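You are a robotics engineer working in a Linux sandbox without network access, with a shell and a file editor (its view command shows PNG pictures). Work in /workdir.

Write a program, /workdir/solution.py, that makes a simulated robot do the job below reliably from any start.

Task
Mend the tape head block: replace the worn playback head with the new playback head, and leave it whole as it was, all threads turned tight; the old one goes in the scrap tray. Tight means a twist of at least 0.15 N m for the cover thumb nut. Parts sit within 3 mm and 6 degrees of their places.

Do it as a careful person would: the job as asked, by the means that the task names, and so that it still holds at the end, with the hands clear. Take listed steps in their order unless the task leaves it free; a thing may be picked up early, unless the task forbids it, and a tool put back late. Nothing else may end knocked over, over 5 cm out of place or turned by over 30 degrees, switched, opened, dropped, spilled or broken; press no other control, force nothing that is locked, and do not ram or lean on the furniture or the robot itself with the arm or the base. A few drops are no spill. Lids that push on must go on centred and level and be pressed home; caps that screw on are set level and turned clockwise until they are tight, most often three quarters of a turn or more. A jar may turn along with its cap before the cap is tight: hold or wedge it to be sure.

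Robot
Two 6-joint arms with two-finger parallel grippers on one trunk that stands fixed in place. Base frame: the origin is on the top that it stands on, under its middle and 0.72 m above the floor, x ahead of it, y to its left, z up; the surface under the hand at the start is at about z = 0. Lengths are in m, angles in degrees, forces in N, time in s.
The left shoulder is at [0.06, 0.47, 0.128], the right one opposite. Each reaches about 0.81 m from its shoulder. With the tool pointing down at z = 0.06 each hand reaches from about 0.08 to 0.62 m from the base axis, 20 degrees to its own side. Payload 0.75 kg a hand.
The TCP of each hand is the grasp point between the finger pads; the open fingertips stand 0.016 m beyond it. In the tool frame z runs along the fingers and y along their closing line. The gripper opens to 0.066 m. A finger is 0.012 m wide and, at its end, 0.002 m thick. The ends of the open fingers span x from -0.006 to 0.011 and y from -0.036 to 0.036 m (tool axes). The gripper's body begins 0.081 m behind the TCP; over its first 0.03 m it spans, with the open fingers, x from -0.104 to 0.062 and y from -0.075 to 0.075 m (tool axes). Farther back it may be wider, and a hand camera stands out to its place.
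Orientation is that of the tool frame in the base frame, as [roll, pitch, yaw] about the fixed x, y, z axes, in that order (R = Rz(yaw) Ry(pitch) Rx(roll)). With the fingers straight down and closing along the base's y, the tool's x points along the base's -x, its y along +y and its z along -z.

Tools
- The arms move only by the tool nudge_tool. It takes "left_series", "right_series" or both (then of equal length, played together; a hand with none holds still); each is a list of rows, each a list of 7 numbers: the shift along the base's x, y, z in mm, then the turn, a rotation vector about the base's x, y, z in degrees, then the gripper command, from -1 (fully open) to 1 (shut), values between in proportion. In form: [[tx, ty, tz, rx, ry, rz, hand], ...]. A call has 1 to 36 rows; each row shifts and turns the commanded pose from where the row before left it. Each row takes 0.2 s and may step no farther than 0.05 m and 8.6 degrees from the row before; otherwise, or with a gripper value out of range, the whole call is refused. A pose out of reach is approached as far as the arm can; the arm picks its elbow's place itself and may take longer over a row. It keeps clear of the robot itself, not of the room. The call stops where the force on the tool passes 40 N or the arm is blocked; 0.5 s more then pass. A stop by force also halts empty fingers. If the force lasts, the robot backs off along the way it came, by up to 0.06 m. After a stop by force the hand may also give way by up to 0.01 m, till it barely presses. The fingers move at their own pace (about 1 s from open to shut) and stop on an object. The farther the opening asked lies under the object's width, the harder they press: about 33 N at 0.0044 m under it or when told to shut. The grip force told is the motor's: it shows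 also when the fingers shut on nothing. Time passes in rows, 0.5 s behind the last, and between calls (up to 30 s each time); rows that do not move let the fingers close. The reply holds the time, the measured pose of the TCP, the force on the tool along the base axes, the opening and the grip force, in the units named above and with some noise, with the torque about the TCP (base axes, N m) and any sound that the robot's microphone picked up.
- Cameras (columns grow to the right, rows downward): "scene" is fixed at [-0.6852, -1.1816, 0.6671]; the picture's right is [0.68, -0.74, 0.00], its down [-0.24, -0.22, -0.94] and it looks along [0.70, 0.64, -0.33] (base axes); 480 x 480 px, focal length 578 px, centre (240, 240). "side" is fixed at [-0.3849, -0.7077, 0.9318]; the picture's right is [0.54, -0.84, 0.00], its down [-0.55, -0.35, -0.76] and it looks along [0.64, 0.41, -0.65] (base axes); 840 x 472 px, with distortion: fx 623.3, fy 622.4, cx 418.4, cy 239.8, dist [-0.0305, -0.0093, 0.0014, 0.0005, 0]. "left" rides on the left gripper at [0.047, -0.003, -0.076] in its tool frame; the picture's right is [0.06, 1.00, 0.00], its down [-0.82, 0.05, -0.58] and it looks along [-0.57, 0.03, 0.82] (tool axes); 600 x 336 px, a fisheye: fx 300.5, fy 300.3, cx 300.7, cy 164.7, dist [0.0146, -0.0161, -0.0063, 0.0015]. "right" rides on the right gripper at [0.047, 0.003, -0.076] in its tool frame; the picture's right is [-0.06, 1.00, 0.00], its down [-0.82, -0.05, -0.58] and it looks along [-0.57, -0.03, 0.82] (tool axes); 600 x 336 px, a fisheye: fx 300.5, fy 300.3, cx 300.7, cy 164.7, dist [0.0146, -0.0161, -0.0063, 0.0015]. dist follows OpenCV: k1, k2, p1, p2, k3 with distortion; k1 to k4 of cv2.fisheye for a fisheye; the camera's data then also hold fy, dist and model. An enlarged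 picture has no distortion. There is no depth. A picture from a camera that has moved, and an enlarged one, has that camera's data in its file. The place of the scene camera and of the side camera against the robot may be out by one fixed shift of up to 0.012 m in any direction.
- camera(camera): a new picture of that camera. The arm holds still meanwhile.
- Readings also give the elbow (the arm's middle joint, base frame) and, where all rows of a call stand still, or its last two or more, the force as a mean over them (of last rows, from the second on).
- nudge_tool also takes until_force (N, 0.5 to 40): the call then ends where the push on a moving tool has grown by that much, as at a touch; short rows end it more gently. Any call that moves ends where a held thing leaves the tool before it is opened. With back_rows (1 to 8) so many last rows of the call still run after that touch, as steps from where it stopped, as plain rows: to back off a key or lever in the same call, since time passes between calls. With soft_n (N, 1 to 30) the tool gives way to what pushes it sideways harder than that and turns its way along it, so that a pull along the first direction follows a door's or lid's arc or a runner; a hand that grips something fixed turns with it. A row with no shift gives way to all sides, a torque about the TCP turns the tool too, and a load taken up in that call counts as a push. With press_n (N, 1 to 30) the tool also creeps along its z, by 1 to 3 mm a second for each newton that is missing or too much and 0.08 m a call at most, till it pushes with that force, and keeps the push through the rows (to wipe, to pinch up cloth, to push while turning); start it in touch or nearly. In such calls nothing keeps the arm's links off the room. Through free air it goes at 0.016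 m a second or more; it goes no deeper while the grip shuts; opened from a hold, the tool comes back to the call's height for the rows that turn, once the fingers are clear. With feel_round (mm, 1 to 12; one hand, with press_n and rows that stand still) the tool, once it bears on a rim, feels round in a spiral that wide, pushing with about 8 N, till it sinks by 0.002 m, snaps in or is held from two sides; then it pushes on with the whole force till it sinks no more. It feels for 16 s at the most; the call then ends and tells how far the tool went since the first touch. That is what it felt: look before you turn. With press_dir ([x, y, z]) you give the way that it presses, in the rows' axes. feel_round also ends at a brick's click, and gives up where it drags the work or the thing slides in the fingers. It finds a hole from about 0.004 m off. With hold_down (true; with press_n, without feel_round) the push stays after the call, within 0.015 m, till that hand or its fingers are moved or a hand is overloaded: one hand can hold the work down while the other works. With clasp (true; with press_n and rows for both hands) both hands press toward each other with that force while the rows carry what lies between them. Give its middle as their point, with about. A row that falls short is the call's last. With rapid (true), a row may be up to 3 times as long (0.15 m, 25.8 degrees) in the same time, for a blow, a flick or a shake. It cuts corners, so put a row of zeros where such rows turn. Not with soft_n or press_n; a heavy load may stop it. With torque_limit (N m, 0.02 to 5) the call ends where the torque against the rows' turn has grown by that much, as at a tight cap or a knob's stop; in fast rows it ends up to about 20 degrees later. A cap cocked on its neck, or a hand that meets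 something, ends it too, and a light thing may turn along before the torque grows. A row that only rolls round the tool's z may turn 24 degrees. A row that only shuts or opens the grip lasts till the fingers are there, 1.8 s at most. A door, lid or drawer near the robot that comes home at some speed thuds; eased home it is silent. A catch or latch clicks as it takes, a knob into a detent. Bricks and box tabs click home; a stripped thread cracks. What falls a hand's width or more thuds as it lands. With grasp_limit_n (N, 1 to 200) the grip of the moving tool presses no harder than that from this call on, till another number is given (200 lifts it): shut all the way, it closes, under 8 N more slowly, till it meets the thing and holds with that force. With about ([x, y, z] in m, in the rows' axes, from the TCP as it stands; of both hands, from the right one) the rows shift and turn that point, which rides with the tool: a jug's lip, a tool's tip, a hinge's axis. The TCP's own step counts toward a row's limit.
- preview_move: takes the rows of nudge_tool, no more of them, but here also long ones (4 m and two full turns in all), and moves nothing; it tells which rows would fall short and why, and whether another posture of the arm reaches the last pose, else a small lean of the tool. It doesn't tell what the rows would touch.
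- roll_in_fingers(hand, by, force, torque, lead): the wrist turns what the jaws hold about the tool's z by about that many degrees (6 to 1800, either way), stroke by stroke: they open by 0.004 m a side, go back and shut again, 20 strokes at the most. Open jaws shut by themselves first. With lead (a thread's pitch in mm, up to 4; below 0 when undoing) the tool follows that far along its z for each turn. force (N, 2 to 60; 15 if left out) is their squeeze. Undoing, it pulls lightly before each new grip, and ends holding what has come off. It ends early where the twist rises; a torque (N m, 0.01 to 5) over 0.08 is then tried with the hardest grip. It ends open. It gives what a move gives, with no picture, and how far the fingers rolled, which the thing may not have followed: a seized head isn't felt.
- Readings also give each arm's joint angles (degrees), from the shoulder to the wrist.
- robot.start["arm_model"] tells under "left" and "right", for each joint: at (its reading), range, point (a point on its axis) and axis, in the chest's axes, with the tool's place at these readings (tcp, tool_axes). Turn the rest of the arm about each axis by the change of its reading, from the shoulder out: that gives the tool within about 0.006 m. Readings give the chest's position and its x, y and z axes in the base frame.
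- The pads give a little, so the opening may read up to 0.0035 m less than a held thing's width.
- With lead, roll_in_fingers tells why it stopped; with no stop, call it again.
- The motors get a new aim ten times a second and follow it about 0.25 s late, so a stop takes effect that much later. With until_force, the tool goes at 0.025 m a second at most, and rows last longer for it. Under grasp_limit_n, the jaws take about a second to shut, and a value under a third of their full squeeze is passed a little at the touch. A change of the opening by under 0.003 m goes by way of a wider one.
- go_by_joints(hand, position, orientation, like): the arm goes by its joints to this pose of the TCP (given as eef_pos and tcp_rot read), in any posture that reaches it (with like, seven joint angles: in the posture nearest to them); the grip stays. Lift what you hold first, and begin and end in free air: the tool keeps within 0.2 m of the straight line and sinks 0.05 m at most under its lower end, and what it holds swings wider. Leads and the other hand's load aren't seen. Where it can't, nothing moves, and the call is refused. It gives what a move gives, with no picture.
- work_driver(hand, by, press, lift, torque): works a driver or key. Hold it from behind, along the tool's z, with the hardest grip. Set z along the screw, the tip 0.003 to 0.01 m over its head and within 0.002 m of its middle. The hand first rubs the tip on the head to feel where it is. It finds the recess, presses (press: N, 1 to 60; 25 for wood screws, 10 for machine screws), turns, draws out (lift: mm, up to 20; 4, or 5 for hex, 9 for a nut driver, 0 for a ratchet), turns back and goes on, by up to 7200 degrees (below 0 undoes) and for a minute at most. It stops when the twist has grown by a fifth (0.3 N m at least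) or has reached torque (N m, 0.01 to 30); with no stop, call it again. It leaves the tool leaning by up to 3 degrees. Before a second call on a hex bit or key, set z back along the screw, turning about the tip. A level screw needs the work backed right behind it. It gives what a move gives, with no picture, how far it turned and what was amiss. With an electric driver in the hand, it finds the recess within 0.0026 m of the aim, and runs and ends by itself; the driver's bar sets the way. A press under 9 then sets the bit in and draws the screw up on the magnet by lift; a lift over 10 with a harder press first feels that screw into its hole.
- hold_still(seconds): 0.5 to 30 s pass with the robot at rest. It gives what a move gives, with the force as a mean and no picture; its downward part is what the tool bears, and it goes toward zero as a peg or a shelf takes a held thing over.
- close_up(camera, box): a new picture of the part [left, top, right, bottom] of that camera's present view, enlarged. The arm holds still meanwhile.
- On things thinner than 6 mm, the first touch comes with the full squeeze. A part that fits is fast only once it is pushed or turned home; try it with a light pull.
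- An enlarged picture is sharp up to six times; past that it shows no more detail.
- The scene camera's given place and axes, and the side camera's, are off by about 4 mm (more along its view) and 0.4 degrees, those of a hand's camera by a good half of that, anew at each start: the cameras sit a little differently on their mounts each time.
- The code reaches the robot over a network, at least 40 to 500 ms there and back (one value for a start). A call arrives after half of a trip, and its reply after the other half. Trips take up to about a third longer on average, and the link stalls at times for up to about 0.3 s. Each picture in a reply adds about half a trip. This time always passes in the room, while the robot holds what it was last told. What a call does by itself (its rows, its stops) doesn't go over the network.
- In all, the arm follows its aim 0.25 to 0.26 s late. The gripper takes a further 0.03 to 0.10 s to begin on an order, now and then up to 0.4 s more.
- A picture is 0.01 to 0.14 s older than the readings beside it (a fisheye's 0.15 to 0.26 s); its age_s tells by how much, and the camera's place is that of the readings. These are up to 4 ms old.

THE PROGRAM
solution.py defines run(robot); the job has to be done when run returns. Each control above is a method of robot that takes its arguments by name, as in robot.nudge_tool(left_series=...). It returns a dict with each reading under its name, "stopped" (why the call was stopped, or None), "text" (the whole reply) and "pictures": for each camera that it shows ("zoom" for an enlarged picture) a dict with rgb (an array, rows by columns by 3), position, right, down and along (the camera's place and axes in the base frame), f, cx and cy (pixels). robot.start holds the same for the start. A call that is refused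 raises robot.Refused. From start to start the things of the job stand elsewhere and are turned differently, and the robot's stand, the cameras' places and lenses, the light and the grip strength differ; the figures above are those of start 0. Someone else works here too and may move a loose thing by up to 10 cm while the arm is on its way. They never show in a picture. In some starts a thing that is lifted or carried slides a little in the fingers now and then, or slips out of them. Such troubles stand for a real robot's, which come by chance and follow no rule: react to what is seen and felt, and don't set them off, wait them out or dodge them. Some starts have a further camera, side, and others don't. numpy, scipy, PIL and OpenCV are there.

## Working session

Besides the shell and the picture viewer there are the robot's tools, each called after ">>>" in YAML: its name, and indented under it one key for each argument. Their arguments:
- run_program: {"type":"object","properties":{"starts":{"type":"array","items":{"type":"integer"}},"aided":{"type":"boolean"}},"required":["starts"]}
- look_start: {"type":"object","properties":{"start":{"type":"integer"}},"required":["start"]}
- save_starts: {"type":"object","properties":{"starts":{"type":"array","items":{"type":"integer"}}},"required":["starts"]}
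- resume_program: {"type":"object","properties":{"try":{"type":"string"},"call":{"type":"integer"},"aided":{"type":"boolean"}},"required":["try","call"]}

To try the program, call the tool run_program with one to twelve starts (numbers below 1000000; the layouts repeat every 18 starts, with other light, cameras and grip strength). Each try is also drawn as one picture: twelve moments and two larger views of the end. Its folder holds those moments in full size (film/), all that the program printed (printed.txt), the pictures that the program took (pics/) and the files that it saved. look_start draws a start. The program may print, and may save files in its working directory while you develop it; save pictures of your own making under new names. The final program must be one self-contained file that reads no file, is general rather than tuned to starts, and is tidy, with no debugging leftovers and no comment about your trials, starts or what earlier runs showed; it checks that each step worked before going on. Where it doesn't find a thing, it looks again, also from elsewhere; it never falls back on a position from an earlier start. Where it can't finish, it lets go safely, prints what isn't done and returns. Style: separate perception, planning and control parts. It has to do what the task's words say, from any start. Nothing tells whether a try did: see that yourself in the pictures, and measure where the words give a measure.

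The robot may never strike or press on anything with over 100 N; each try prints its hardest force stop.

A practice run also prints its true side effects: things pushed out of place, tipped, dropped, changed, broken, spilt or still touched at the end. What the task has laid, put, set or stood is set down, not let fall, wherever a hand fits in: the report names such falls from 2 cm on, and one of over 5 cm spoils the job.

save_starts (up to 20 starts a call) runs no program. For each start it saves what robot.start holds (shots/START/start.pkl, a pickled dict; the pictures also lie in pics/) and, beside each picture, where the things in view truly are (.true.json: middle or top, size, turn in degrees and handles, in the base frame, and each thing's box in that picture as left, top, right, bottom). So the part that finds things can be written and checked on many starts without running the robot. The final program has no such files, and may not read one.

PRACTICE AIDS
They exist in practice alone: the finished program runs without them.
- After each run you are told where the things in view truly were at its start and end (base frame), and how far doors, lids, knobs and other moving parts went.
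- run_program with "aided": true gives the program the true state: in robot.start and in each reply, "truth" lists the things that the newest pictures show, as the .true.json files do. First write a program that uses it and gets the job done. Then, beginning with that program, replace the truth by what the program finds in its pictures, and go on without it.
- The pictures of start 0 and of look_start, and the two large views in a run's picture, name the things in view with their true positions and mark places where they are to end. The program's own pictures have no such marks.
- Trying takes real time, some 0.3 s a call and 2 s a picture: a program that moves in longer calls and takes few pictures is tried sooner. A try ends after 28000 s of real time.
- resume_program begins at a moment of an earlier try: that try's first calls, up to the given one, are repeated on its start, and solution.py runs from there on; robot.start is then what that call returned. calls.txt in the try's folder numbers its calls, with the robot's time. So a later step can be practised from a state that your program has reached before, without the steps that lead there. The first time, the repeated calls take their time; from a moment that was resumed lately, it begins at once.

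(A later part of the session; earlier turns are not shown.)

```bash
cd /workdir && cat dev/new/07_world.py dev/new/08_things.py dev/new/09_terrain.py
```

```text
class World:
    """A Kalman filter over the errors of the arms and cameras and the poses of the things."""

    def __init__(self):
        self.values, self.slots = {}, {}
        self.covariance = np.zeros((0, 0))

    def __getitem__(self, name):
        return self.values[name]

    def declare(self, name, value, covariance):
        """Takes in a pose or a vector, forgetting what was known of it."""
        if name not in self.slots:
            self.slots[name] = slice(len(self.covariance), len(self.covariance) + len(covariance))
            self.covariance = np.pad(self.covariance, (0, len(covariance)))
        slot = self.slots[name]
        self.values[name] = value
        self.covariance[slot, :] = self.covariance[:, slot] = 0
        self.covariance[slot, slot] = covariance

    def loosen(self, name, covariance):
        self.covariance[self.slots[name], self.slots[name]] += covariance

    def _matrix(self, slopes):
        matrix = np.zeros((6, len(self.covariance)))
        for name, slope in slopes.items():
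            matrix[:, self.slots[name]] += slope
        return matrix

    def expect(self, model):
        """The pose that the model of a measurement predicts, and its covariance."""
        pose, slopes = model(self.values)
        matrix = self._matrix(slopes)
        return pose, matrix @ self.covariance @ matrix.T

    def learn(self, model, fit):
        """Takes in a measured pose."""
        values, change = self.values, np.zeros(len(self.covariance))
        noise = fit.covariance + spread(0.1, 0.03)
        for _ in range(3):
            pose, slopes = model(values)
            matrix = self._matrix(slopes)
            gain = np.linalg.solve(matrix @ self.covariance @ matrix.T + noise, matrix @ self.covariance).T
            change = gain @ (untwist(inv(pose) @ fit.pose) + matrix @ change)
            values = {name: value @ twist(change[self.slots[name]]) if value.ndim == 2
                      else value + change[self.slots[name]] for name, value in self.values.items()}
        rest = np.eye(len(change)) - gain @ matrix
        self.values, self.covariance = values, rest @ self.covariance @ rest.T + gain @ noise @ gain.T


class Limb:
    """Where an arm and its camera truly are, given what the motors read."""

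    def __init__(self, side, start, world):
        self.side, self.world = side, world
        self.chain = Chain(start['arm_model'][side], np.array(start['chest position']))
        self.joints, self.mount = side + ' joints', side + ' mount'
        self.table_colour, self.learnt_at = None, None
        mount = inv(tool_reading(start, side)) @ View(start['pictures'][side]).pose_as_read
        world.declare(self.mount, mount, spread(2.2, 0.25))
        world.declare(self.joints, np.zeros(8), np.diag(np.radians([2, 2, 2, 2, 2, 2, 4, 4]) ** 2))

    def levers(self, angles):
        """The lever of the hand's weight about each joint."""
        tool, points, axes = self.chain.joints(angles)
        return np.sum(np.cross(tool[:3, 3] - 0.09 * tool[:3, 2] - points, -UP) * axes, 1)

    def error_slopes(self, angles):
        """How each joint's error grows with its offset and with the give of shoulder and elbow under weight."""
        return np.hstack([np.eye(6), np.diag(self.levers(angles))[:, 1:3]])

    def true_angles(self, angles, values=None):
        return angles + np.degrees(self.error_slopes(angles) @ (values or self.world.values)[self.joints])

    def readings_for(self, true):
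        """What the motors read when the joints truly stand at these angles."""
        angles = true
        for _ in range(3):
            angles = angles + true - self.true_angles(angles)
        return angles

    def tool(self, angles):
        return self.chain.forward(self.true_angles(angles))

    def moved_to(self, angles):
        """Trusts the joints' errors less, the farther the joints have gone since these were last measured."""
        if self.learnt_at is not None:
            travel = np.append(np.abs(angles - self.learnt_at), [0, 0])
            self.world.loosen(self.joints, np.diag(np.radians(0.008) ** 2 * travel))
        self.learnt_at = angles

    def sight_of(self, name, angles):
        """The model of a thing's pose in the camera's frame."""
        def model(values):
            true = self.true_angles(angles, values)
            in_tool = inv(self.chain.forward(true)) @ values[name]
            in_camera = inv(values[self.mount]) @ in_tool
            joints = -adjoint(inv(in_tool)) @ self.chain.jacobian(true) @ self.error_slopes(angles)
            return in_camera, {name: np.eye(6), self.mount: -adjoint(inv(in_camera)), self.joints: joints}
        return model

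    def sight_of_held(self, name):
        """The same for a thing whose pose is kept in the tool's frame."""
        def model(values):
            in_camera = inv(values[self.mount]) @ values[name]
            return in_camera, {name: np.eye(6), self.mount: -adjoint(inv(in_camera))}
        return model

    def sight_of_fingers(self, values):
        return inv(values[self.mount]), {self.mount: -adjoint(values[self.mount])}


class Look(View):
    """A picture from a hand's camera, with the readings of its arm."""

    def __init__(self, picture, limb, angles, gap):
        super().__init__(picture)
        self.limb, self.angles, self.gap = limb, angles, gap
        self.block_fingers(inv(limb.world[limb.mount]), gap)

    @property
    def camera(self):
        return self.limb.tool(self.angles) @ self.limb.world[self.limb.mount]

    def colour(self, name):
        return self.likeness(name, self.limb.table_colour)

    def at(self, image, points):
        """The image's values at a grid of points in the room, and which of these points the picture shows."""
        pixels = self.project(apply(inv(self.camera), points))
        return sample(image, pixels), self.shows(pixels)

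    def colour_share(self, thing, pose):
        """How much of a thing's coloured faces has its colour here, with the thing at a pose in the camera's frame."""
        points, areas = thing.shape.paint_seen_from(inv(pose)[:3, 3])
        pixels = self.project(apply(pose, points))[None]
        areas = areas * self.shows(pixels)[0]
        return sample(self.colour(thing.colour), pixels)[0] @ areas / areas.sum() if areas.any() else 0.0


def commonest_colour(looks):
    """The chroma and brightness that fill most of the working area in these pictures: those of the table."""
    area = plane_grid(np.arange(0.1, 0.4, 0.01), np.arange(-0.35, 0.35, 0.01), 0.0)
    samples = [look.at(np.dstack([look.chroma, look.light]), area) for look in looks]
    colours = np.vstack([values[shown] for values, shown in samples])
    near = np.linalg.norm((colours - np.median(colours, 0))[:, :2], axis=1) < 0.08
    return np.median(colours[near] if near.any() else colours, 0)
@dataclass(eq=False)
class Grip:
    """The tool's pose in a part's frame, how wide the part is there, and how poor a hold that makes."""
    pose: np.ndarray
    width: float
    cost: float = 0.0

    @property
    def from_above(self):
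        return self.pose[2, 2] < -0.95


def grips(height, widths, leans):
    """Grips round a point on a part's axis; widths gives the part's width and a cost for each heading of the hand."""
    return [Grip(hand_pose([0, 0, height * MM], heading, lean) @ flat(-3 * MM, 0, -12.5 * MM), width * MM, cost)
            for heading, (width, cost) in widths.items() for lean in leans]


def hand_pose(position, heading, lean=0.0):
    """The tool pointing down, its camera looking along the heading; a lean tips the fingers that way."""
    return frame(position, rot((0, 0, heading)) @ rot((0, -lean, 0)) @ np.diag([-1.0, 1.0, -1.0]))


class Thing:
    """Something on the table; its pose is kept in the world's filter under its name."""

    def __init__(self, name, shape, colour, rests=(((0, 0, 0), 360),)):
        """Each rest is a turn that lays the thing on one of its faces, and the yaw after which it then looks alike."""
        self.name, self.shape, self.colour = name, shape, colour
        self.state, self.last_seen = 'lost', None
        self.rests = []
        for turn, period in rests:
            corners = shape.corners @ rot(turn).T
            low, high = corners.min(0), corners.max(0)
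            self.rests.append((frame(-np.append((low + high)[:2] / 2, low[2] * any(turn)), rot(turn)), period))

    @property
    def size(self):
        return np.ptp(self.shape.corners, axis=0)

    @property
    def middle(self):
        return self.shape.corners.min(0) + self.size / 2

    def lies(self):
        """The poses about the origin that a picture can tell apart."""
        step = np.clip(np.degrees(8 * MM / self.size.max()), 4, 10)
        return [flat(0, 0, 0, yaw) @ rest for rest, period in self.rests for yaw in np.arange(0, period, step)]


class Part(Thing):
    """A thing that the hands move. It is seated on the block, loose on the table, held or lost."""

    def __init__(self, name, shape, colour, rests, holds, seat, depth):
        """The depth is how far above its seat the part first meets the block."""
        super().__init__(name, shape, colour, rests)
        self.grips, self.seat, self.depth = holds, flat(*np.array(seat) * MM), depth * MM
        self.state, self.offset = 'seated', np.eye(4)

    @property
    def rise(self):
        """How far above its seat the part is while it is on the block."""
        return self.offset[2, 3]


class Bench:
    """The things of the job and what is known of them."""

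    def __init__(self):
        self.world = World()
        any_face = [(turn, 360) for turn in ((0, 0, 0), (90, 0, 0), (-90, 0, 0), (0, 90, 0), (0, -90, 0), (180, 0, 0))]
        leans = (0, 25, -25, 40, -40, 90, -90, 140, -140, 180)
        head_grips = grips(22.5, {90: (21, 0), -90: (21, 0), 0: (21, 2), 180: (21, 2)}, leans)
        self.worn, self.new = (Part(name, head_shape(), colour, any_face, head_grips, (PLAY, 0, 19), 7)
                               for name, colour in (('worn head', 'brown'), ('new head', 'blue')))
        self.new.state = 'lost'
        shield_grips = grips(31.5, {90: (30, 0), -90: (30, 0), 0: (30, 2), 180: (30, 2)}, leans)
        self.shield = Part('hum shield', shield_shape(), 'brass', any_face, shield_grips, (PLAY, 0, 17), 34)
        cover_grips = grips(10.5, {0: (15, 0), 180: (15, 0)}, (0, 25, -25))
        self.cover = Part('cover', cover_shape(), 'teal', [((0, 0, 0), 180)], cover_grips, (0, 0, 58), 16)
        nut_grips = grips(8.5, {heading: (20.5, 0) for heading in range(0, 360, 30)}, (0, 40, -40, 90, -90))
        self.nuts = [Part(name, nut_shape(), None, [((0, 0, 0), 1), ((90, 0, 0), 180)], nut_grips, (x, 0, 62), 12)
                     for name, x in zip(('first nut', 'second nut'), STUDS)]
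        self.parts = [self.worn, self.new, self.shield, self.cover, *self.nuts]
        self.tray = Thing('scrap tray', tray_shape(), 'red', [((0, 0, 0), 180)])
        self.plate = plate_shape()
        self.block = Thing('head block', self.plate, 'teal')
        self.rebuild()

    def rebuild(self):
        """Makes the block's shape that of the plate with the parts that are on it now."""
        self.block.shape = self.block_without(None)

    def block_without(self, absent):
        shape = Shape(self.plate.spacing / MM).add(self.plate, np.eye(4))
        for part in self.parts:
            if part.state == 'seated' and part is not absent:
                shape.add(part.shape, part.seat @ part.offset, painted=part is self.cover)
        return shape

    def mark(self, thing, state, offset=np.eye(4)):
        thing.state, thing.offset = state, offset
        self.rebuild()

    def lose(self, thing, pose):
        """Notes that a thing has to be looked for, and where it was last."""
        thing.last_seen = pose
        self.mark(thing, 'lost')

    def pose(self, thing):
        if thing.state == 'seated':
            return self.world[self.block.name] @ thing.seat @ thing.offset
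        return self.world[thing.name]

    def standing(self):
        """The things whose places on the table are known."""
        return [thing for thing in (self.block, self.tray, *self.parts) if thing.state == 'loose']
class Terrain:
    """Maps of the table top: where it is bare, and how high things may stand on it."""
    CELL = 4 * MM
    ORIGIN = np.array([-0.24, -0.8])
    POINTS = plane_grid(ORIGIN[0] + CELL * np.arange(270), ORIGIN[1] + CELL * np.arange(401), 0.0)

    def __init__(self, bench, shoulders):
        self.bench = bench
        self.robot = np.where(self.distance_to((0, 0)) < 0.04, 1.0, 0.0)
        for shoulder in shoulders:
            self.robot[self.distance_to(shoulder) < 0.06] = 0.2
        self.bare, self.explained = np.zeros((2, *self.robot.shape), bool)
        self.ceiling = np.zeros(self.robot.shape)

    def distance_to(self, point):
        return np.linalg.norm(self.POINTS[..., :2] - point[:2], axis=2)

    def distances(self, mask):
        """How far each cell lies from the nearest one in the mask."""
        return ndimage.distance_transform_edt(~mask) * self.CELL

    def closed(self, mask, radius):
        """The mask with the gaps filled that a disc of this radius does not fit into."""
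        return self.distances(self.distances(mask) > radius) > radius

    def cells(self, points):
        """The indices of the cells under the points."""
        return tuple(np.clip(np.rint((points[..., k] - self.ORIGIN[k]) / self.CELL), 0, size - 1).astype(np.int32)
                     for k, size in enumerate(self.robot.shape))

    def chart(self, looks):
        """Sorts the cells by their colours into bare table, flat things, dark surroundings and what may be tall."""
        table, low, bright, seen = np.zeros((4, *self.robot.shape), bool)
        for look in looks:
            layers = [look.colour('table'), look.colour('red') + look.colour('wood'),
                      look.light / np.float32(1.4 * look.limb.table_colour[2])]
            values, shown = look.at(np.dstack(layers), self.POINTS)
            seen |= shown
            for mask, value in zip((table, low, bright), np.moveaxis(values, 2, 0)):
                mask |= ndimage.binary_opening(shown & (value > 0.5), np.ones((3, 3)))
        patches, _ = ndimage.label(ndimage.binary_opening(table, np.ones((5, 5))))
        self.bare = patches == 1 + np.bincount(patches.ravel(), minlength=2)[1:].argmax()
        low = ndimage.binary_fill_holes(self.distances(low) < 0.01)
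        tall = self.closed(bright & ~self.bare & ~low | ~seen & (self.POINTS[..., 0] > 0.3), 0.05)
        self.ceiling = np.select([self.bare, low, tall], [0.0, 0.02, 0.27], 0.08)

    def relief(self, things):
        """The heights of some things whose places are known."""
        heights = np.zeros(self.robot.shape)
        for thing in things:
            for *_, corners in thing.shape.solids:
                corners = apply(self.bench.pose(thing), corners)
                outline = cv2.convexHull(np.column_stack(self.cells(corners)[::-1]))
                heights = np.maximum(heights, cv2.fillConvexPoly(0 * heights, outline, corners[:, 2].max()))
        return heights

    def explain(self, thing):
        """Puts down to a thing that has been found whatever the pictures showed around it."""
        self.explained |= self.distances(self.relief([thing]) > 0) < 0.015 + thing.size[2] / 2

    def occupy(self, point):
        """Notes that something lies here."""
        self.bare &= self.distance_to(point) > 0.03

    def known(self, without=()):
        """The heights of the things of the job."""
        return self.relief([thing for thing in self.bench.standing() if thing not in without])

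    def feared(self):
        """The heights of all else, taking it to rise steeply from its rim."""
        depth = self.distances(self.bare | self.explained)
        return np.minimum(self.ceiling, 0.02 + 4 * depth) * (depth > 0)

    def room(self, without=()):
        """How far each cell lies from anything that is not bare table."""
        return self.distances(~self.bare | (self.robot + self.known(without) > 0))

    def leads(self, thing, looks):
        """The places, likeliest first, where the pictures show a patch of the thing's size, at best of its colour."""
        points = self.POINTS + UP * thing.size[2] * 0.7
        allowed = (self.distances(self.closed(self.bare, 0.09)) < 0.015) & (self.known([thing]) < 0.02)
        size = np.sqrt(thing.size[0] * thing.size[1]) / self.CELL
        scores = np.zeros(self.robot.shape)
        for look in looks:
            likeness = 0.2 * look.colour(None) * (1 - look.colour('wood')) + 0.8 * look.colour(thing.colour)
            likeness, shown = look.at(cv2.GaussianBlur(likeness, (0, 0), 1.5), points)
            inner, outer = (ndimage.gaussian_filter(likeness * shown, size * share) for share in (0.25, 0.8))
            scores = np.maximum(scores, (inner - 2 * outer) * allowed)
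        peaks = (scores == ndimage.maximum_filter(scores, int(size) + 15)) & (scores > 0.02)
        return points[peaks][np.argsort(-scores[peaks])]
```

```bash
cd /workdir && cat dev/new/10_plan.py dev/new/11_arm.py
```

```text
# ======================================================================================================================
# Planning
# ======================================================================================================================

def hand_points(gap):
    """Points on the outside of the hand, in the tool's frame."""
    fingers = np.unique(np.vstack(list(finger_points(gap, FINGER_PIECES[:1], 3))).round(5), axis=0)
    ring = circle(2, sides=20)
    body = ring * np.where(ring[:, :1] < 0, [104, 75], [62, 75])
    rest = [at_height(body * share, -81) for share in (0.4, 0.7, 1)]
    rest += [at_height(body, -111), at_height(ring[::2] * 60, -160), at_height(ring[::2] * 50, -220)]
    return np.vstack([fingers, np.vstack(rest) * MM])


def outline_points(shape):
    return np.vstack([shape.corners, shape.edges[::6, :3]])


def carried(poses, points):
    """The points as each of many poses carries them."""
    poses = np.asarray(poses, np.float32)
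    return points.astype(np.float32) @ poses[:, :3, :3].transpose(0, 2, 1) + poses[:, None, :3, 3]


def excess(value, scale):
    """A cost that sets in where the value passes zero."""
    return (np.maximum(value, 0) / scale) ** 2


def within_reach(chain, pose, radius=np.inf):
    """The pose, moved toward the shoulder if the wrist would lie beyond the radius or stretch the arm."""
    wrist = chain.wrist(pose)
    radius = min(radius, np.sqrt(max(chain.span(15) ** 2 - wrist[2] ** 2, 0.01)))
    return flat(*wrist[:2] * min(0.0, radius / np.linalg.norm(wrist[:2]) - 1)) @ pose


def joint_line(chain, vias):
    """Joint angles in small steps along straight lines through the given ones."""
    track = [vias[0]]
    for start, end in zip(vias, vias[1:]):
        distance, angle = apart(chain.forward(start), chain.forward(end))
        count = int(max(distance / 0.012, angle / 5, np.abs(end - start).max() / 5)) + 1
        track += list(np.linspace(start, end, count + 1)[1:])
    return np.array(track)


def paced(chain, track):
    """Joint angles along a track at the pace of the rows, slower up and down than across."""
    poses = [chain.forward(angles) for angles in track]
    steps = [max(np.linalg.norm((b - a)[:3, 3] / [0.036, 0.036, 0.02]), apart(a, b)[1] / 7.5, 1e-6)
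             for a, b in zip(poses, poses[1:])]
    clock = np.cumsum([0] + steps)
    times = np.linspace(0, clock[-1], int(clock[-1]) + 2)[1:]
    return np.column_stack([np.interp(times, clock, joint) for joint in np.transpose(track)])


@dataclass
class Goals:
    """Poses for a part, what each of them costs, and whether they lie on the block."""
    poses: np.ndarray
    costs: np.ndarray
    on_block: bool = False


@dataclass
class Move:
    """The next carry of a part: by which arm and grip, to which pose, and whether that is a goal or a halt."""
    limb: Limb
    grip: Grip
    pose: np.ndarray
    final: bool


class Planner:
    """Chooses arms, grips, places, viewpoints and routes by their cost in reach and nearness to things."""
    HANDLING = 8.0  # the cost of setting a part down and taking it up again
    CARRYING = 5.0  # the cost of a metre

    def __init__(self, bench, terrain, limbs):
        self.bench, self.terrain, self.limbs = bench, terrain, limbs
        self.failures = []

    def maps(self, without=()):
        return ndimage.maximum_filter(self.terrain.known(without), 3) + self.terrain.robot, self.terrain.feared()

    @staticmethod
    def strain(limb, tools):
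        """The cost of the arm's postures for the tool's poses; infinite out of reach."""
        angles = limb.chain.inverse(tools)
        leeway = limb.chain.leeway(angles)
        cost = excess([20, 15, 32, 20, 25, 25] - leeway, 10).sum(-1) + (angles[..., 3] / 60) ** 2
        return np.where(leeway.min(-1) < 7, np.inf, cost + (angles[..., 5] / 200) ** 2)

    def effort(self, limb, tools, gap, maps, margin=5 * MM):
        """The cost of the tool's poses; infinite where the arm cannot take them or the hand would hit something."""
        costs = self.strain(limb, tools)
        chosen = np.isfinite(costs)
        points = carried(tools[chosen], hand_points(gap))
        cells = self.terrain.cells(points)
        known, feared = ((layer[cells] - points[..., 2]).max(1) for layer in maps)
        costs[chosen] += np.where(known > 0, np.inf, excess(known + margin, margin) + excess(feared + 0.02, 0.025))
        for side, failed in self.failures:
            if side == limb.side:
                miss = np.sum(((tools - failed)[:, :3] / [0.6, 0.6, 0.6, 0.03]) ** 2, (1, 2))
                costs += 5 * np.exp(-miss)
        return costs

    def handling(self, part, poses, options, on_block):
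        """The cost of taking up or setting down the part at each of the poses with each arm and grip."""
        maps = self.maps([part, self.bench.block] if on_block else [part])
        costs = np.full((len(poses), len(options)), np.inf)
        for column, (limb, grip) in enumerate(options):
            tools = poses @ grip.pose
            chosen = (np.abs(tools[:, 2, 1]) < 0.3) & (tools[:, 2, 2] < -0.55)
            if chosen.any() and (not on_block or grip.from_above and grip.cost < 1):
                tools = tools[chosen]
                clear = raised(tools, part.depth + 0.02) if on_block else drawn_back(tools, 0.04)
                costs[chosen, column] = (self.effort(limb, tools, grip.width + 0.014, maps) + self.strain(limb, clear)
                                         + 4 * (1 + tools[:, 2, 2]) + grip.cost / 2)
        return costs

    def sites(self, part, rests):
        """Poses in which the part can lie on bare table."""
        room = self.terrain.room([part])
        spots = self.terrain.POINTS[::9, ::9][room[::9, ::9] > 0.035]
        reach = np.min([np.linalg.norm((spots - limb.chain.shoulder)[:, :2], axis=1) for limb in self.limbs], 0)
        lies = [flat(0, 0, 0, yaw) @ rest for rest, _ in rests for yaw in range(0, 360, 30)]
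        poses = np.array([frame(spot) for spot in spots[reach < 0.58]]).reshape(-1, 1, 4, 4) @ lies
        poses = poses.reshape(-1, 4, 4)
        clearance = room[self.terrain.cells(carried(poses, outline_points(part.shape)[::3]))].min(1)
        fits = clearance > 0.02
        return Goals(poses[fits], excess(0.06 - clearance[fits], 0.015))

    def aside(self, part):
        """Places for a part until it is needed again, out of the ground that both arms reach."""
        sites = self.sites(part, part.rests[:1])
        spots = sites.poses[:, :3, 3]
        farther = np.max([np.linalg.norm((spots - limb.chain.shoulder)[:, :2], axis=1) for limb in self.limbs], 0)
        return Goals(sites.poses, sites.costs + np.minimum(excess(0.7 - farther, 0.08), 2.0))

    def in_tray(self, part):
        tray = self.bench.pose(self.bench.tray)
        offsets = [(x, y, yaw) for x in (-0.02, 0, 0.02) for y in (-0.012, 0, 0.012) for yaw in range(0, 360, 30)]
        poses = [tray @ flat(x, y, 4 * MM, yaw) for x, y, yaw in offsets]
        return Goals(np.array(poses), np.array([np.hypot(x, y) / 0.02 for x, y, _ in offsets]))

    def on_seat(self, part):
        seat = self.bench.pose(self.bench.block) @ part.seat
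        poses = [seat @ flat(0, 0, 0, yaw) for yaw in (range(0, 360, 15) if part in self.bench.nuts else [0])]
        return Goals(np.array(poses), np.zeros(len(poses)), on_block=True)

    def next_move(self, part, source, goals, hold=None):
        """The first carry of the cheapest way to a goal, with up to two halts for a new grip or the other arm."""
        options = [(limb, grip) for limb in self.limbs for grip in part.grips] + ([hold] if hold else [])
        if hold:
            take = np.append(np.full(len(options) - 1, np.inf), 0.0)
        else:
            take = self.handling(part, source[None], options, part.state == 'seated')[0]

        def way(start, ends):
            return self.CARRYING * np.linalg.norm(ends[..., :2, 3] - start[..., :2, 3], axis=-1)

        def best(costs, poses, final):
            row, column = np.unravel_index(costs.argmin(), costs.shape)
            return costs[row, column], Move(*options[column], poses[row], final)

        if not len(goals.poses):
            raise Trouble(f'there is no room for the {part.name}')
        arrive = self.handling(part, goals.poses, options, goals.on_block) + goals.costs[:, None]
        choices = [best(take + arrive + way(source, goals.poses)[:, None], goals.poses, True)]
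        for rests, enough in ((part.rests[:1], 2 * self.HANDLING), (part.rests[:5], 4 * self.HANDLING)):
            sites = self.sites(part, rests) if min(cost for cost, _ in choices) > enough else None
            if sites is None or not len(sites.poses):
                continue
            use, halt = self.handling(part, sites.poses, options, False), sites.costs + self.HANDLING
            onward = (use + arrive.min(0)).min(1) + way(goals.poses[arrive.min(1).argmin()], sites.poses)
            onward = np.minimum(onward, (use + (use + (halt + onward)[:, None]).min(0)).min(1))
            choices.append(best(take + use + (halt + onward + way(source, sites.poses))[:, None], sites.poses, False))
        cost, move = min(choices, key=lambda choice: choice[0])
        if not np.isfinite(cost):
            raise Trouble(f'no arm can take the {part.name} to its place')
        return move

    def turning(self, nut, turn):
        """The arm, and the tool's pose in the nut's frame, from which it best rolls by the turn about the nut."""
        starts = np.array([hand_pose([0, 0, 21 * MM], heading) for heading in range(0, 360, 10)])
        maps, choices = self.maps([self.bench.block]), []
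        for limb in self.limbs:
            tools = self.bench.pose(nut) @ starts
            costs = np.mean([self.effort(limb, tools @ flat(0, 0, 0, roll), 0.03, maps) for roll in
                             np.linspace(0, turn, 12)], 0) + self.strain(limb, raised(tools, 0.035))
            choices.append((costs.min(), limb, starts[costs.argmin()]))
        cost, limb, start = min(choices, key=lambda choice: choice[0])
        if not np.isfinite(cost):
            raise Trouble(f'no arm can turn the {nut.name}')
        return limb, start

    def viewpoint(self, spot, distance, taken, postures):
        """An arm and a pose from which its camera sees the spot, from another side than in the looks taken.

        The postures give, for each arm that may be used, its joint angles and the cost of using it.
        """
        ray, camera = np.array([-0.37, 0, 0.93]), np.array([0.047, 0, -0.076])
        ways = np.array([(heading, lean, share) for heading in range(0, 360, 20) for lean in (-25, -10, 5, 20, 35)
                         for share in (1, 1.25, 1.6)])
        tools = np.array([hand_pose(spot, heading, lean) @ frame(-camera - share * distance * ray)
                          for heading, lean, share in ways])
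        costs = ((ways[:, 1] - 5) / 20) ** 2 + 8 * (ways[:, 2] - 1)
        for look in taken:
            costs += 8 * np.exp(-np.sum((tools[:, :3, :3] @ ray - unit(spot - look.camera[:3, 3])) ** 2, 1) / 0.5 ** 2)
        maps, choices = self.maps(), []
        for limb, (angles, toll) in postures.items():
            travel = np.abs(limb.chain.inverse(tools) - angles).max(1) / 120
            total = costs + toll + travel + self.effort(limb, tools, 0.066, maps, margin=0.02)
            choices.append((total.min(), limb, tools[total.argmin()]))
        cost, limb, tool = min(choices, key=lambda choice: choice[0])
        if not np.isfinite(cost):
            raise Trouble(f'no camera can be brought over {np.round(spot, 2)}')
        return limb, tool

    def route(self, limb, start, goal, points):
        """True joint angles, one set a row, that take the points on the tool low but clear over all things."""
        chain, terrain = limb.chain, self.terrain
        heights = np.maximum(ndimage.maximum_filter(np.maximum(terrain.known(), terrain.feared()), 7), 0.02)
        ends = [chain.inverse(start), chain.inverse(goal)]
        choices = []
        for radius in (np.inf, 0.42, 0.28):
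            inner = [chain.inverse(within_reach(chain, pose, radius)) for pose in (start, goal)]
            poses = np.array([chain.forward(angles) for angles in joint_line(chain, [ends[0], *inner, ends[1]])])
            cloud = carried(poses, points)
            needed = poses[:, 2, 3] + np.maximum((heights[terrain.cells(cloud)] - cloud[..., 2]).max(1) + 0.015, 0)
            needed = ndimage.maximum_filter1d(needed, 7)
            poses[:, 2, 3] = np.minimum(np.maximum.accumulate(needed), np.maximum.accumulate(needed[::-1])[::-1])
            reached = np.array([within_reach(chain, pose) for pose in poses])
            over = chain.inverse(reached)
            track = np.vstack([joint_line(chain, [ends[0], over[0]]), over, joint_line(chain, [over[-1], ends[1]])])
            cloud = carried(reached, points)
            brushes = np.any(np.maximum(terrain.robot, heights)[terrain.cells(cloud)] > cloud[..., 2], 1).sum()
            track = paced(chain, track)
            choices.append((len(track) + 5 * brushes + 50 * np.any(chain.leeway(track) < 0), track))
        return min(choices, key=lambda choice: choice[0])[1]
# ======================================================================================================================
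# Control: the arms
# ======================================================================================================================

class Link:
    """The robot's controls, with its newest readings."""

    def __init__(self, robot):
        self.robot, self.readings = robot, robot.start

    def call(self, control, **arguments):
        try:
            reply = getattr(self.robot, control)(**arguments)
        except self.robot.Refused as refusal:
            raise Trouble(f'{control} was refused: {refusal}')
        if 'left_eef_pos' in reply:
            self.readings = reply
        return reply


class Arm:
    """Moves one arm to true poses, making up for the sag and the friction of its joints."""
    FRICTION = np.array([0.15, 1.05, 0.4, 0.1, 0.2, 0.15])  # degrees by which a turning joint trails its command
    DROOP = np.array([0.0, -2.7, -1.5, 0.0, 0.0, 0.0])  # degrees for each metre of lever
    SMALLEST_STEP = np.array([0.07, 0.13, 0.13, 0.05, 0.05, 0.12])
    OPEN = 66 * MM

    def __init__(self, link, limb):
        self.link, self.limb, self.chain, self.side = link, limb, limb.chain, limb.side
        self.aim, self.aim_known = tool_reading(link.readings, self.side), False
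        self.opening = self.OPEN
        self.leads = np.array([-self.FRICTION, self.FRICTION])

    @property
    def angles(self):
        return self.chain.inverse(tool_reading(self.link.readings, self.side))

    @property
    def pose(self):
        return self.limb.tool(self.angles)

    @property
    def gap(self):
        return self.link.readings[self.side + '_finger_gap']

    @property
    def twisting(self):
        """The torque with which the last joint rolls the tool."""
        return -tool_reading(self.link.readings, self.side)[:3, 2] @ self.link.readings[self.side + '_wrist_torque']

    def look(self, wide=False):
        if wide:
            picture = self.link.call('camera', camera=self.side)['pictures'][self.side]
        else:
            picture = self.link.call('close_up', camera=self.side, box=[100, 0, 500, 336])['pictures']['zoom']
        return Look(picture, self.limb, self.angles, self.gap)

    def command_for(self, angles, way=0):
        """The command that holds the joints at these angles, or drives them there the given way (-1, 0, 1)."""
        lead = self.leads.mean(0) + way * (self.leads[1] - self.leads[0]) / 2
        command = angles + self.DROOP * self.limb.levers(angles) + lead
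        return np.clip(command, *self.chain.limits.T)

    def row(self, shift=(0, 0, 0), turn=(0, 0, 0)):
        grip = np.clip(1 - 2 * self.opening / self.OPEN, -1, 1)
        return [*map(float, np.divide(shift, MM)), *map(float, turn), float(grip)]

    def send(self, steps, **options):
        """Plays (joint command, opening) steps, one a row; gives the reason if it was stopped."""
        rows, aims, aim = [], [], self.aim
        for command, self.opening in steps:
            move = untwist(inv(aim) @ self.chain.forward(command))
            only_rolls = np.linalg.norm(move[:3]) < 0.02 * MM and np.linalg.norm(move[3:5]) < 1e-4
            move[:5] *= not only_rolls
            shift, turn = aim[:3, :3] @ move[:3], np.degrees(aim[:3, :3] @ move[3:])
            count = 1 + int(max(np.linalg.norm(shift) / 0.049, np.linalg.norm(turn) / (23.9 if only_rolls else 8.5)))
            for _ in range(count):
                aim = frame(aim[:3, 3] + shift / count, rot(turn / count) @ aim[:3, :3])
                rows.append(self.row(shift / count, turn / count))
                aims.append(aim)
        for first in range(0, len(rows), 36):
            reply = self.link.call('nudge_tool', **{self.side + '_series': rows[first:first + 36]}, **options)
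            start, self.aim = self.aim, aims[first:first + 36][-1]
            if reply['stopped']:
                self._guess_aim(start, on_line='until_force' in options)
                return reply['stopped']
        return None

    def _guess_aim(self, start, on_line):
        """After a stop the command lies at the tool; after a touch it lies level with it on the rows' line."""
        reading, way = tool_reading(self.link.readings, self.side), unit((self.aim - start)[:3, 3])
        self.aim = frame(way * (way @ (reading - self.aim)[:3, 3])) @ self.aim if on_line else reading
        self.aim_known = False

    def find_aim(self):
        """Makes the commanded pose known, as it is not at the start or after a stop. Needs free air."""
        if not self.aim_known:
            aim = self.chain.forward(self.command_for(self.angles))
            self.link.call('go_by_joints', hand=self.side, position=aim[:3, 3].tolist(),
                           orientation=Rotation.from_matrix(aim[:3, :3]).as_euler('xyz', degrees=True).tolist(),
                           like=self.link.readings[self.side + '_joint angles'])
            self.aim, self.aim_known = aim, True

    def follow(self, track, rest=True, **options):
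        """Goes through true joint angles, one set a row; gives the reason if it was stopped."""
        steps, previous, way = [], self.angles, np.zeros(6)
        for angles in map(self.limb.readings_for, track):
            way = np.where(np.abs(angles - previous) > 0.02, np.sign(angles - previous), way)
            steps.append((self.command_for(angles, way), self.opening))
            previous = angles
        steps += [steps[-1], (self.command_for(previous), self.opening)] if rest else [steps[-1]]
        return self.send(steps, **options)

    def line_to(self, pose, pace):
        """True joint angles along the straight way to a pose."""
        start = self.pose
        distance, angle = apart(start, pose)
        shares = np.linspace(0, 1, int(max(distance / pace, angle / 6)) + 2)[1:]
        track = self.chain.inverse(np.array([start @ twist(untwist(inv(start) @ pose) * share) for share in shares]))
        if self.chain.leeway(track).min() < 0 or np.abs(track[-1] - self.angles).max() > 90:
            raise Trouble(f'the {self.side} arm does not reach {np.round(pose[:3, 3], 3)}')
        return track

    def swing(self, track):
        """Goes along a planned track in free air."""
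        self.find_aim()
        self.leads = (self.leads + [-self.FRICTION, self.FRICTION]) / 2
        self._check(self.follow(track), self.chain.forward(track[-1]), 0.02)

    def slide(self, pose, pace=6 * MM):
        """Goes straight to a pose nearby."""
        self._check(self.follow(self.line_to(pose, pace)), pose, 0.012)

    def _check(self, stopped, pose, tolerance):
        distance, angle = apart(self.pose, pose)
        if stopped or distance > tolerance or angle > 8:
            raise Trouble(stopped or f'the {self.side} arm fell short by {distance:.3f} m and {angle:.0f} degrees')

    def touch(self, pose, force, pace=3 * MM):
        """Goes straight toward a pose; tells whether something stopped the tool on the way."""
        track = self.line_to(pose, pace)
        way = np.sign(self.limb.readings_for(track[-1]) - self.angles)
        stopped = self.send([(self.command_for(self.angles, 0.8 * way), self.opening)])
        return (stopped or self.follow(track, rest=False, until_force=force)) is not None

    def settle(self, pose, across, along, tries=8):
        """Edges the joints on till the tool rests at a pose; the wrist makes up for what the big joints miss."""
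        scale = np.concatenate([[across, across, along], np.radians([0.7, 0.7, 0.4]) * max(1, across / (0.5 * MM))])
        for _ in range(tries):
            angles = self.angles
            miss = untwist(inv(self.pose) @ pose) / scale
            if max(np.linalg.norm(miss[:2]), np.abs(miss[2:]).max()) < 1:
                return
            slopes = np.radians(self.chain.jacobian(angles)) / scale[:, None]
            active = np.ones(6, bool)
            for joints in (slice(0, 3), slice(0, 6), slice(0, 0)):
                step = np.linalg.lstsq(slopes * active, miss, rcond=None)[0]
                active[joints] &= np.abs(step[joints]) > self.SMALLEST_STEP[joints]
            way, goal = np.sign(step) * active, angles + step
            commands = [self.command_for(goal, way)] * 2 + [self.command_for(goal)]
            self._check(self.send([(command, self.opening) for command in commands]), pose, 0.012)
            short = np.clip(goal - self.angles, -0.5, 0.5)
            for joint in np.flatnonzero(active):
                self.leads[int(way[joint] > 0), joint] += 0.8 * short[joint]
            self.leads = np.clip(self.leads, [-0.9 - self.FRICTION, self.FRICTION - 0.9],
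                                 [0.9 - self.FRICTION, self.FRICTION + 0.9])

    def feel_round(self):
        """Lets the tool feel round for a way down from the rim that it bears on."""
        self.link.call('nudge_tool', **{self.side + '_series': [self.row()] * 3}, press_n=8, feel_round=3,
                       press_dir=[0, 0, -1])
        self._guess_aim(self.aim, on_line=False)

    def set_fingers(self, opening, **options):
        """Opens or shuts the fingers and waits for them."""
        self.opening = opening
        self.link.call('nudge_tool', **{self.side + '_series': [self.row()]}, **options)

    def roll(self, turn, **options):
        """Turns the last joint alone, the others staying as they were commanded."""
        command = self.chain.inverse(self.aim) + [0, 0, 0, 0, 0, turn]
        self._check(self.send([(command, self.opening)], **options), self.pose, np.inf)

    def strokes(self, turn, count, squeeze):
        """Turns what lies between the fingers by strokes of the last joint, coming back open each time."""
        rolls = np.linspace(0, turn, int(abs(turn) / 23.5) + 2)
        commands = self.chain.inverse(self.aim) + np.outer(rolls, np.eye(6)[5])
        steps = [(command, 0.0) for command in commands] + [(command, self.opening) for command in commands[::-1]]
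        pose = self.pose
        self._check(self.send(steps * count, grasp_limit_n=squeeze), pose, 0.012)
```

```bash
cd /workdir && cat dev/new/12_hands.py dev/new/13_eyes.py
```

```text
class Hands:
    """Both arms: one works, with or without a part in its fingers, while the other waits out of the way."""

    def __init__(self, link, bench, planner):
        self.bench, self.planner = bench, planner
        self.arms = {limb: Arm(link, limb) for limb in planner.limbs}
        self.arm, self.part, self.width = None, None, None

    @staticmethod
    def waiting_pose(arm):
        return hand_pose(arm.chain.shoulder * [1, 0.96, 0] + [0.2, 0, 0.33], 0)

    def withdraw(self):
        """Draws both arms in, and only then swings them aside, so that they cannot meet."""
        for kept in ([0, 5], []):
            for arm in self.arms.values():
                goal = arm.chain.inverse(self.waiting_pose(arm))
                goal[kept] = arm.angles[kept]
                arm.swing(paced(arm.chain, joint_line(arm.chain, [arm.angles, goal])))

    def use(self, limb):
        if self.arm is not self.arms[limb]:
            self.park()
            self.arm = self.arms[limb]
        return self.arm

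    def park(self):
        if self.arm:
            self.go(self.waiting_pose(self.arm))
            self.arm = None

    def go(self, pose):
        """Takes the working hand to a pose through free air."""
        points = hand_points(max(self.arm.gap, self.arm.opening))
        if self.part:
            points = np.vstack([points, apply(self.in_hand, outline_points(self.part.shape))])
        self.arm.swing(self.planner.route(self.arm.limb, self.arm.pose, pose, points))

    def postures(self):
        """For each arm its joint angles and the cost of turning to it."""
        return {limb: (arm.angles, 0 if self.arm in (arm, None) else 4) for limb, arm in self.arms.items()}

    @property
    def in_hand(self):
        """The held part's pose in the tool's frame."""
        return self.bench.world['held']

    @property
    def held_pose(self):
        return self.arm.pose @ self.in_hand

    def hold(self):
        return (self.arm.limb, Grip(inv(self.in_hand), self.width)) if self.part else None

    def close_on(self, part, grip):
        """Shuts the fingers, which centre the part and set it square between them."""
        shift = untwist(inv(self.arm.pose) @ self.bench.pose(part) @ grip.pose) * [1, 0, 1, 0, 1, 0]
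        self.arm.set_fingers(0, grasp_limit_n=30)
        if abs(self.arm.gap - grip.width) > 3.5 * MM:
            gap = self.arm.gap
            self.arm.set_fingers(grip.width + 10 * MM)
            raise Trouble(f'the fingers closed to {gap:.4f} m instead of on the {part.name}')
        pose = twist(shift) @ inv(grip.pose)
        self.bench.world.declare('held', pose, spread((0.8, 0.3, 0.8), (0.5, 1.5, 1.0), inv(pose)))
        self.part, self.width = part, grip.width
        self.bench.mark(part, 'held')

    def still_holding(self):
        """Tells whether a part is in the fingers, and gives it up as lost if it has left them."""
        if self.part and self.arm.gap < self.width - 5 * MM:
            self.bench.lose(self.part, self.held_pose)
            self.part = None
        return self.part is not None

    def let_go(self, clearance):
        """Opens the fingers by that much and draws them back."""
        self.arm.set_fingers(self.width + clearance)
        self.part = None
        self.back_off()

    def back_off(self):
        self.arm.slide(within_reach(self.arm.chain, drawn_back(self.arm.pose, 0.035)), 8 * MM)
# ======================================================================================================================
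# Control: looking
# ======================================================================================================================

class Eyes:
    """Moves the cameras to find things, and keeps the bench up to date with what they show."""
    LOOKOUTS = ((0.22, 0.2, 0), (0.2, 0.27, -55), (0.24, 0.3, 40))  # x, y and heading of the left hand

    def __init__(self, bench, terrain, planner, hands):
        self.bench, self.terrain, self.planner, self.hands = bench, terrain, planner, hands
        self.world = bench.world
        self.outlook = []

    def survey(self, lookout):
        """Takes wide pictures of the whole table with both cameras."""
        x, y, heading = lookout
        self.outlook = []
        for limb in self.planner.limbs:
            arm, side = self.hands.use(limb), np.sign(limb.chain.shoulder[1])
            arm.opening = arm.OPEN
            for lean in (-26, -2, 22):
                self.hands.go(hand_pose((x, side * y, 0.3), side * heading, lean))
                self.outlook.append(arm.look(wide=True))
            if limb.table_colour is None:
                limb.table_colour = commonest_colour(self.outlook[-3:])

    def look_at(self, spot, distance, taken=(), limb=None):
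        """Takes a picture of a spot from another side than the looks taken so far."""
        postures = {key: value for key, value in self.hands.postures().items() if limb in (None, key)}
        limb, pose = self.planner.viewpoint(spot, distance, taken, postures)
        arm = self.hands.use(limb)
        arm.opening = arm.OPEN
        self.hands.go(pose)
        return arm.look()

    def calibrate(self, limb):
        """Measures where a camera sits from the fingers in its pictures, and its arm's errors from the block."""
        block, taken = self.bench.block, []
        for _ in range(2):
            look = self.look_at(apply(self.bench.pose(block), 0.04 * UP), 0.2, taken, limb)
            guess, covariance = self.world.expect(limb.sight_of_fingers)
            look.blocked[:] = False
            fit = search(look, finger_shape(look.gap), guess, 2 * covariance + spread(0.3, 0.02))
            if fit.support > 0.5:
                self.world.learn(limb.sight_of_fingers, Fit(fit.pose, fit.covariance + spread(0.2, 0.05)))
            look.block_fingers(inv(self.world[limb.mount]), look.gap)
            self.confirm(block, look)
            taken.append(look)

    def _follow(self, look, name, shape, model, slacks, sure, screens=()):
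        """Fits a shape near where it is expected, giving it more slack till the fit is sure; gives the best fit."""
        guess, covariance = self.world.expect(model)
        best, needed = Fit(guess, covariance), None
        for slack in slacks:
            fit = search(look, shape, guess, 2 * (covariance + slack) + spread(0.5, 0.2), screens)
            if fit.support > best.support + 0.05:
                best, needed = fit, slack
            if best.support > sure:
                break
        if best.support > 0.7 * sure:
            self.world.loosen(name, needed)
            self.world.learn(model, best)
            return True
        return False

    def _held_screen(self, look):
        part = self.hands.part
        return [(part.shape, inv(self.world[look.limb.mount]) @ self.hands.in_hand)] if part else []

    def track(self, thing, look):
        """Updates a thing's pose from a picture; tells whether the picture shows it about where it was."""
        look.limb.moved_to(look.angles)
        turn = 100 * MM / thing.size.max()
        level = frame(axes=self.world[thing.name][:3, :3].T)
        slacks = [spread((shift, shift, 0), (0, 0, shift * turn / 1.5), level) for shift in (0.3, 5)]
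        model = look.limb.sight_of(thing.name, look.angles)
        sure = 0.66 if thing is self.bench.block else 0.52
        return self._follow(look, thing.name, thing.shape, model, slacks, sure, self._held_screen(look))

    def confirm(self, thing, look):
        if not self.track(thing, look):
            self.bench.lose(thing, self.world[thing.name])
            raise Trouble(f'the {thing.name} is not where it was')

    def see_held(self, look):
        """Updates the held part's pose, which may have slid in the fingers."""
        part = self.hands.part
        if not self.hands.still_holding():
            raise Trouble(f'the {part.name} has slipped out of the fingers')
        pads = inv(self.hands.in_hand) @ flat(3 * MM, 0, 12 * MM)
        slacks = [spread((shift, 0.05, shift), (0.1, 2.5 * shift, 0.1), pads) for shift in (0.15, 3.5)]
        return self._follow(look, 'held', part.shape, look.limb.sight_of_held('held'), slacks, 0.6)

    def shows_bare(self, look, part, pose):
        """Whether the picture shows nothing but table where the held part is to lie."""
        corners = apply(pose, part.shape.corners)
        steps = [np.arange(low - 8 * MM, high + 8 * MM, 3 * MM) for low, high in zip(corners.min(0), corners.max(0))]
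        points = plane_grid(*steps[:2], 0.0)
        colour, shown = look.at(look.colour('table'), points)
        near = part.shape.hides(apply(inv(pose), pose[:3, 3] + UP), apply(inv(pose), points.reshape(-1, 3)), 8 * MM)
        into_part = inv(self.hands.held_pose)
        hidden = part.shape.hides(apply(into_part, look.camera[:3, 3]), apply(into_part, points.reshape(-1, 3)), 3 * MM)
        return np.sum((shown & (colour < 0.1)).ravel() & near & ~hidden) * (3 * MM) ** 2 < 0.0004

    def seating(self, part, expected, doubt):
        """A part's pose against its seat, as pictures from two sides show it; None if it is not there.

        The doubt is that in the height, in millimetres, of the pose at which it is expected.
        """
        bench, taken, supports = self.bench, [], []
        others = bench.block_without(part)
        self.world.declare('seating', part.seat @ expected, spread((1, 1, doubt), (1.5, 1.5, 3)))
        for _ in range(2):
            spot = apply(bench.pose(bench.block) @ self.world['seating'], UP * part.size[2] / 2)
            look = self.look_at(spot, 0.15, taken)
            self.confirm(bench.block, look)
            block = inv(look.camera) @ bench.pose(bench.block)

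            def model(values):
                return block @ values['seating'], {'seating': np.eye(6)}
            guess, covariance = self.world.expect(model)
            fit = search(look, part.shape, guess, covariance + spread(0.4, 0.3), [(others, block)])
            self.world.learn(model, Fit(fit.pose, fit.covariance + spread(0.2, 0.2)))
            supports.append(fit.support)
            taken.append(look)
        return inv(part.seat) @ self.world['seating'] if np.mean(supports) > 0.4 else None

    def find(self, thing):
        """Looks for a lost thing: where it was last, round about there, and then all over the table."""
        tried = []
        for spot in self._leads(thing, tried):
            if all(np.linalg.norm(spot - other) > 0.015 for other in tried) and self._examine(thing, spot):
                return
            tried.append(spot)
        raise Trouble(f'the {thing.name} was not found')

    def _floors(self, thing, spot, radius):
        """The heights of the broad level surfaces near a spot that the thing may lie on."""
        bench, floors = self.bench, [0.0]
        if thing in bench.parts and np.linalg.norm((spot - bench.pose(bench.block)[:3, 3])[:2]) < radius + 0.12:
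            floors += [0.016] + [0.062] * (bench.cover.state == 'seated')
        return floors

    def _sweep(self, look, thing, centre, radius, avoided=()):
        heights = self.terrain.known([thing])

        def allowed(points):
            gaps = [np.linalg.norm(points - spot, axis=2) > 0.015 for spot in avoided]
            return np.all([np.abs(heights[self.terrain.cells(points)] - centre[2]) < 0.012, *gaps], 0)
        return Sweep(look, thing, centre, radius, allowed).best_places(thing.lies())

    def _leads(self, thing, tried):
        """Spots, on the surface under it, where the thing may be."""
        if thing.last_seen is not None:
            last, taken = apply(thing.last_seen, thing.middle) * [1, 1, 0], []
            if apply(thing.last_seen, thing.shape.corners)[:, 2].min() < 0.008:
                yield last
            for _ in range(3):
                taken.append(self.look_at(last, 0.26, taken))
                found = []
                for floor in self._floors(thing, last, 0.14):
                    scores, poses = self._sweep(taken[-1], thing, last + floor * UP, 0.14, tried)
                    found.append((scores.max(), apply(poses[scores.argmax()], thing.middle) * [1, 1, 0] + floor * UP))
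                score, spot = max(found, key=lambda pair: pair[0])
                if score > 0.012:
                    yield spot
        for index, lookout in enumerate(self.LOOKOUTS):
            if index or thing.last_seen is not None:
                self.survey(lookout)
            yield from self.terrain.leads(thing, self.outlook)[:3] * [1, 1, 0]

    def _examine(self, thing, spot):
        """Looks at a spot from three sides, and takes the thing's pose from the pictures if they show it there."""
        size, lies = thing.size.max(), thing.lies()
        looks, scores, poses = [], [], []

        def fitted(look, pose):
            prior = spread((3, 3, 7), (3.5, 3.5, 4), frame(thing.middle, pose[:3, :3].T))
            return search(look, thing.shape, inv(look.camera) @ pose, prior)

        for _ in range(3):
            looks.append(self.look_at(spot + UP * thing.size[2] / 2, 0.13 + 0.55 * size, looks))
            swept = self._sweep(looks[-1], thing, spot, 0.025 + 0.45 * size)
            scores.append(swept[0])
            poses.append(swept[1])
            best = poses[-1][scores[-1].argmax()]
            if len(looks) == 1 and fitted(looks[0], best).support < 0.3:
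                return False
            spot = np.append(apply(best, thing.middle)[:2], spot[2])
        total, rivals = np.sum(scores, 0), []
        for index in np.argsort(-total):
            distinct = all(apart(lies[index], lies[other])[1] > 40 for other in rivals)
            if distinct and len(rivals) < 4 and (not rivals or total[index] > 0.6 * total.max()):
                rivals.append(index)
        fits = {index: [fitted(look, pose[index]) for look, pose in zip(looks, poses)] for index in rivals}
        index = max(rivals, key=lambda index: sum(fit.evidence for fit in fits[index]) + 200 * total[index])
        if np.median([fit.support for fit in fits[index]]) < 0.4:
            return False
        if thing.colour and thing is not self.bench.block and max(
                look.colour_share(thing, fit.pose) for look, fit in zip(looks, fits[index])) < 0.25:
            return False
        return self._adopt(thing, looks, fits[index], [pose[index] for pose in poses])

    def _adopt(self, thing, looks, fits, poses):
        """Takes in a thing that was found; the looks together tell whether it lies on something."""
        first = int(np.argmax([fit.support for fit in fits]))
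        pose, small = poses[first], thing in self.bench.parts
        level = frame(axes=pose[:3, :3].T)
        tilt = 3 if pose[2, 2] < 0.9 else 0.5 if small else 0.05
        self.world.declare(thing.name, pose, spread((20, 20, 7 if small else 0.3), (tilt, tilt, 8), level))
        looks[first].limb.moved_to(looks[first].angles)
        self.world.learn(looks[first].limb.sight_of(thing.name, looks[first].angles), fits[first])
        if not any([self.track(thing, look) for look in looks if look is not looks[first]]):
            return False
        sunk = pose[2, 3] - self.world[thing.name][2, 3]
        if sunk > -4 * MM:
            on_floor = Fit(raised(self.world[thing.name], sunk), spread((100, 100, 0.3), 30, level))
            self.world.learn(lambda values: (values[thing.name], {thing.name: np.eye(6)}), on_floor)
        self.bench.mark(thing, 'loose')
        self.terrain.explain(thing)
        return True
```

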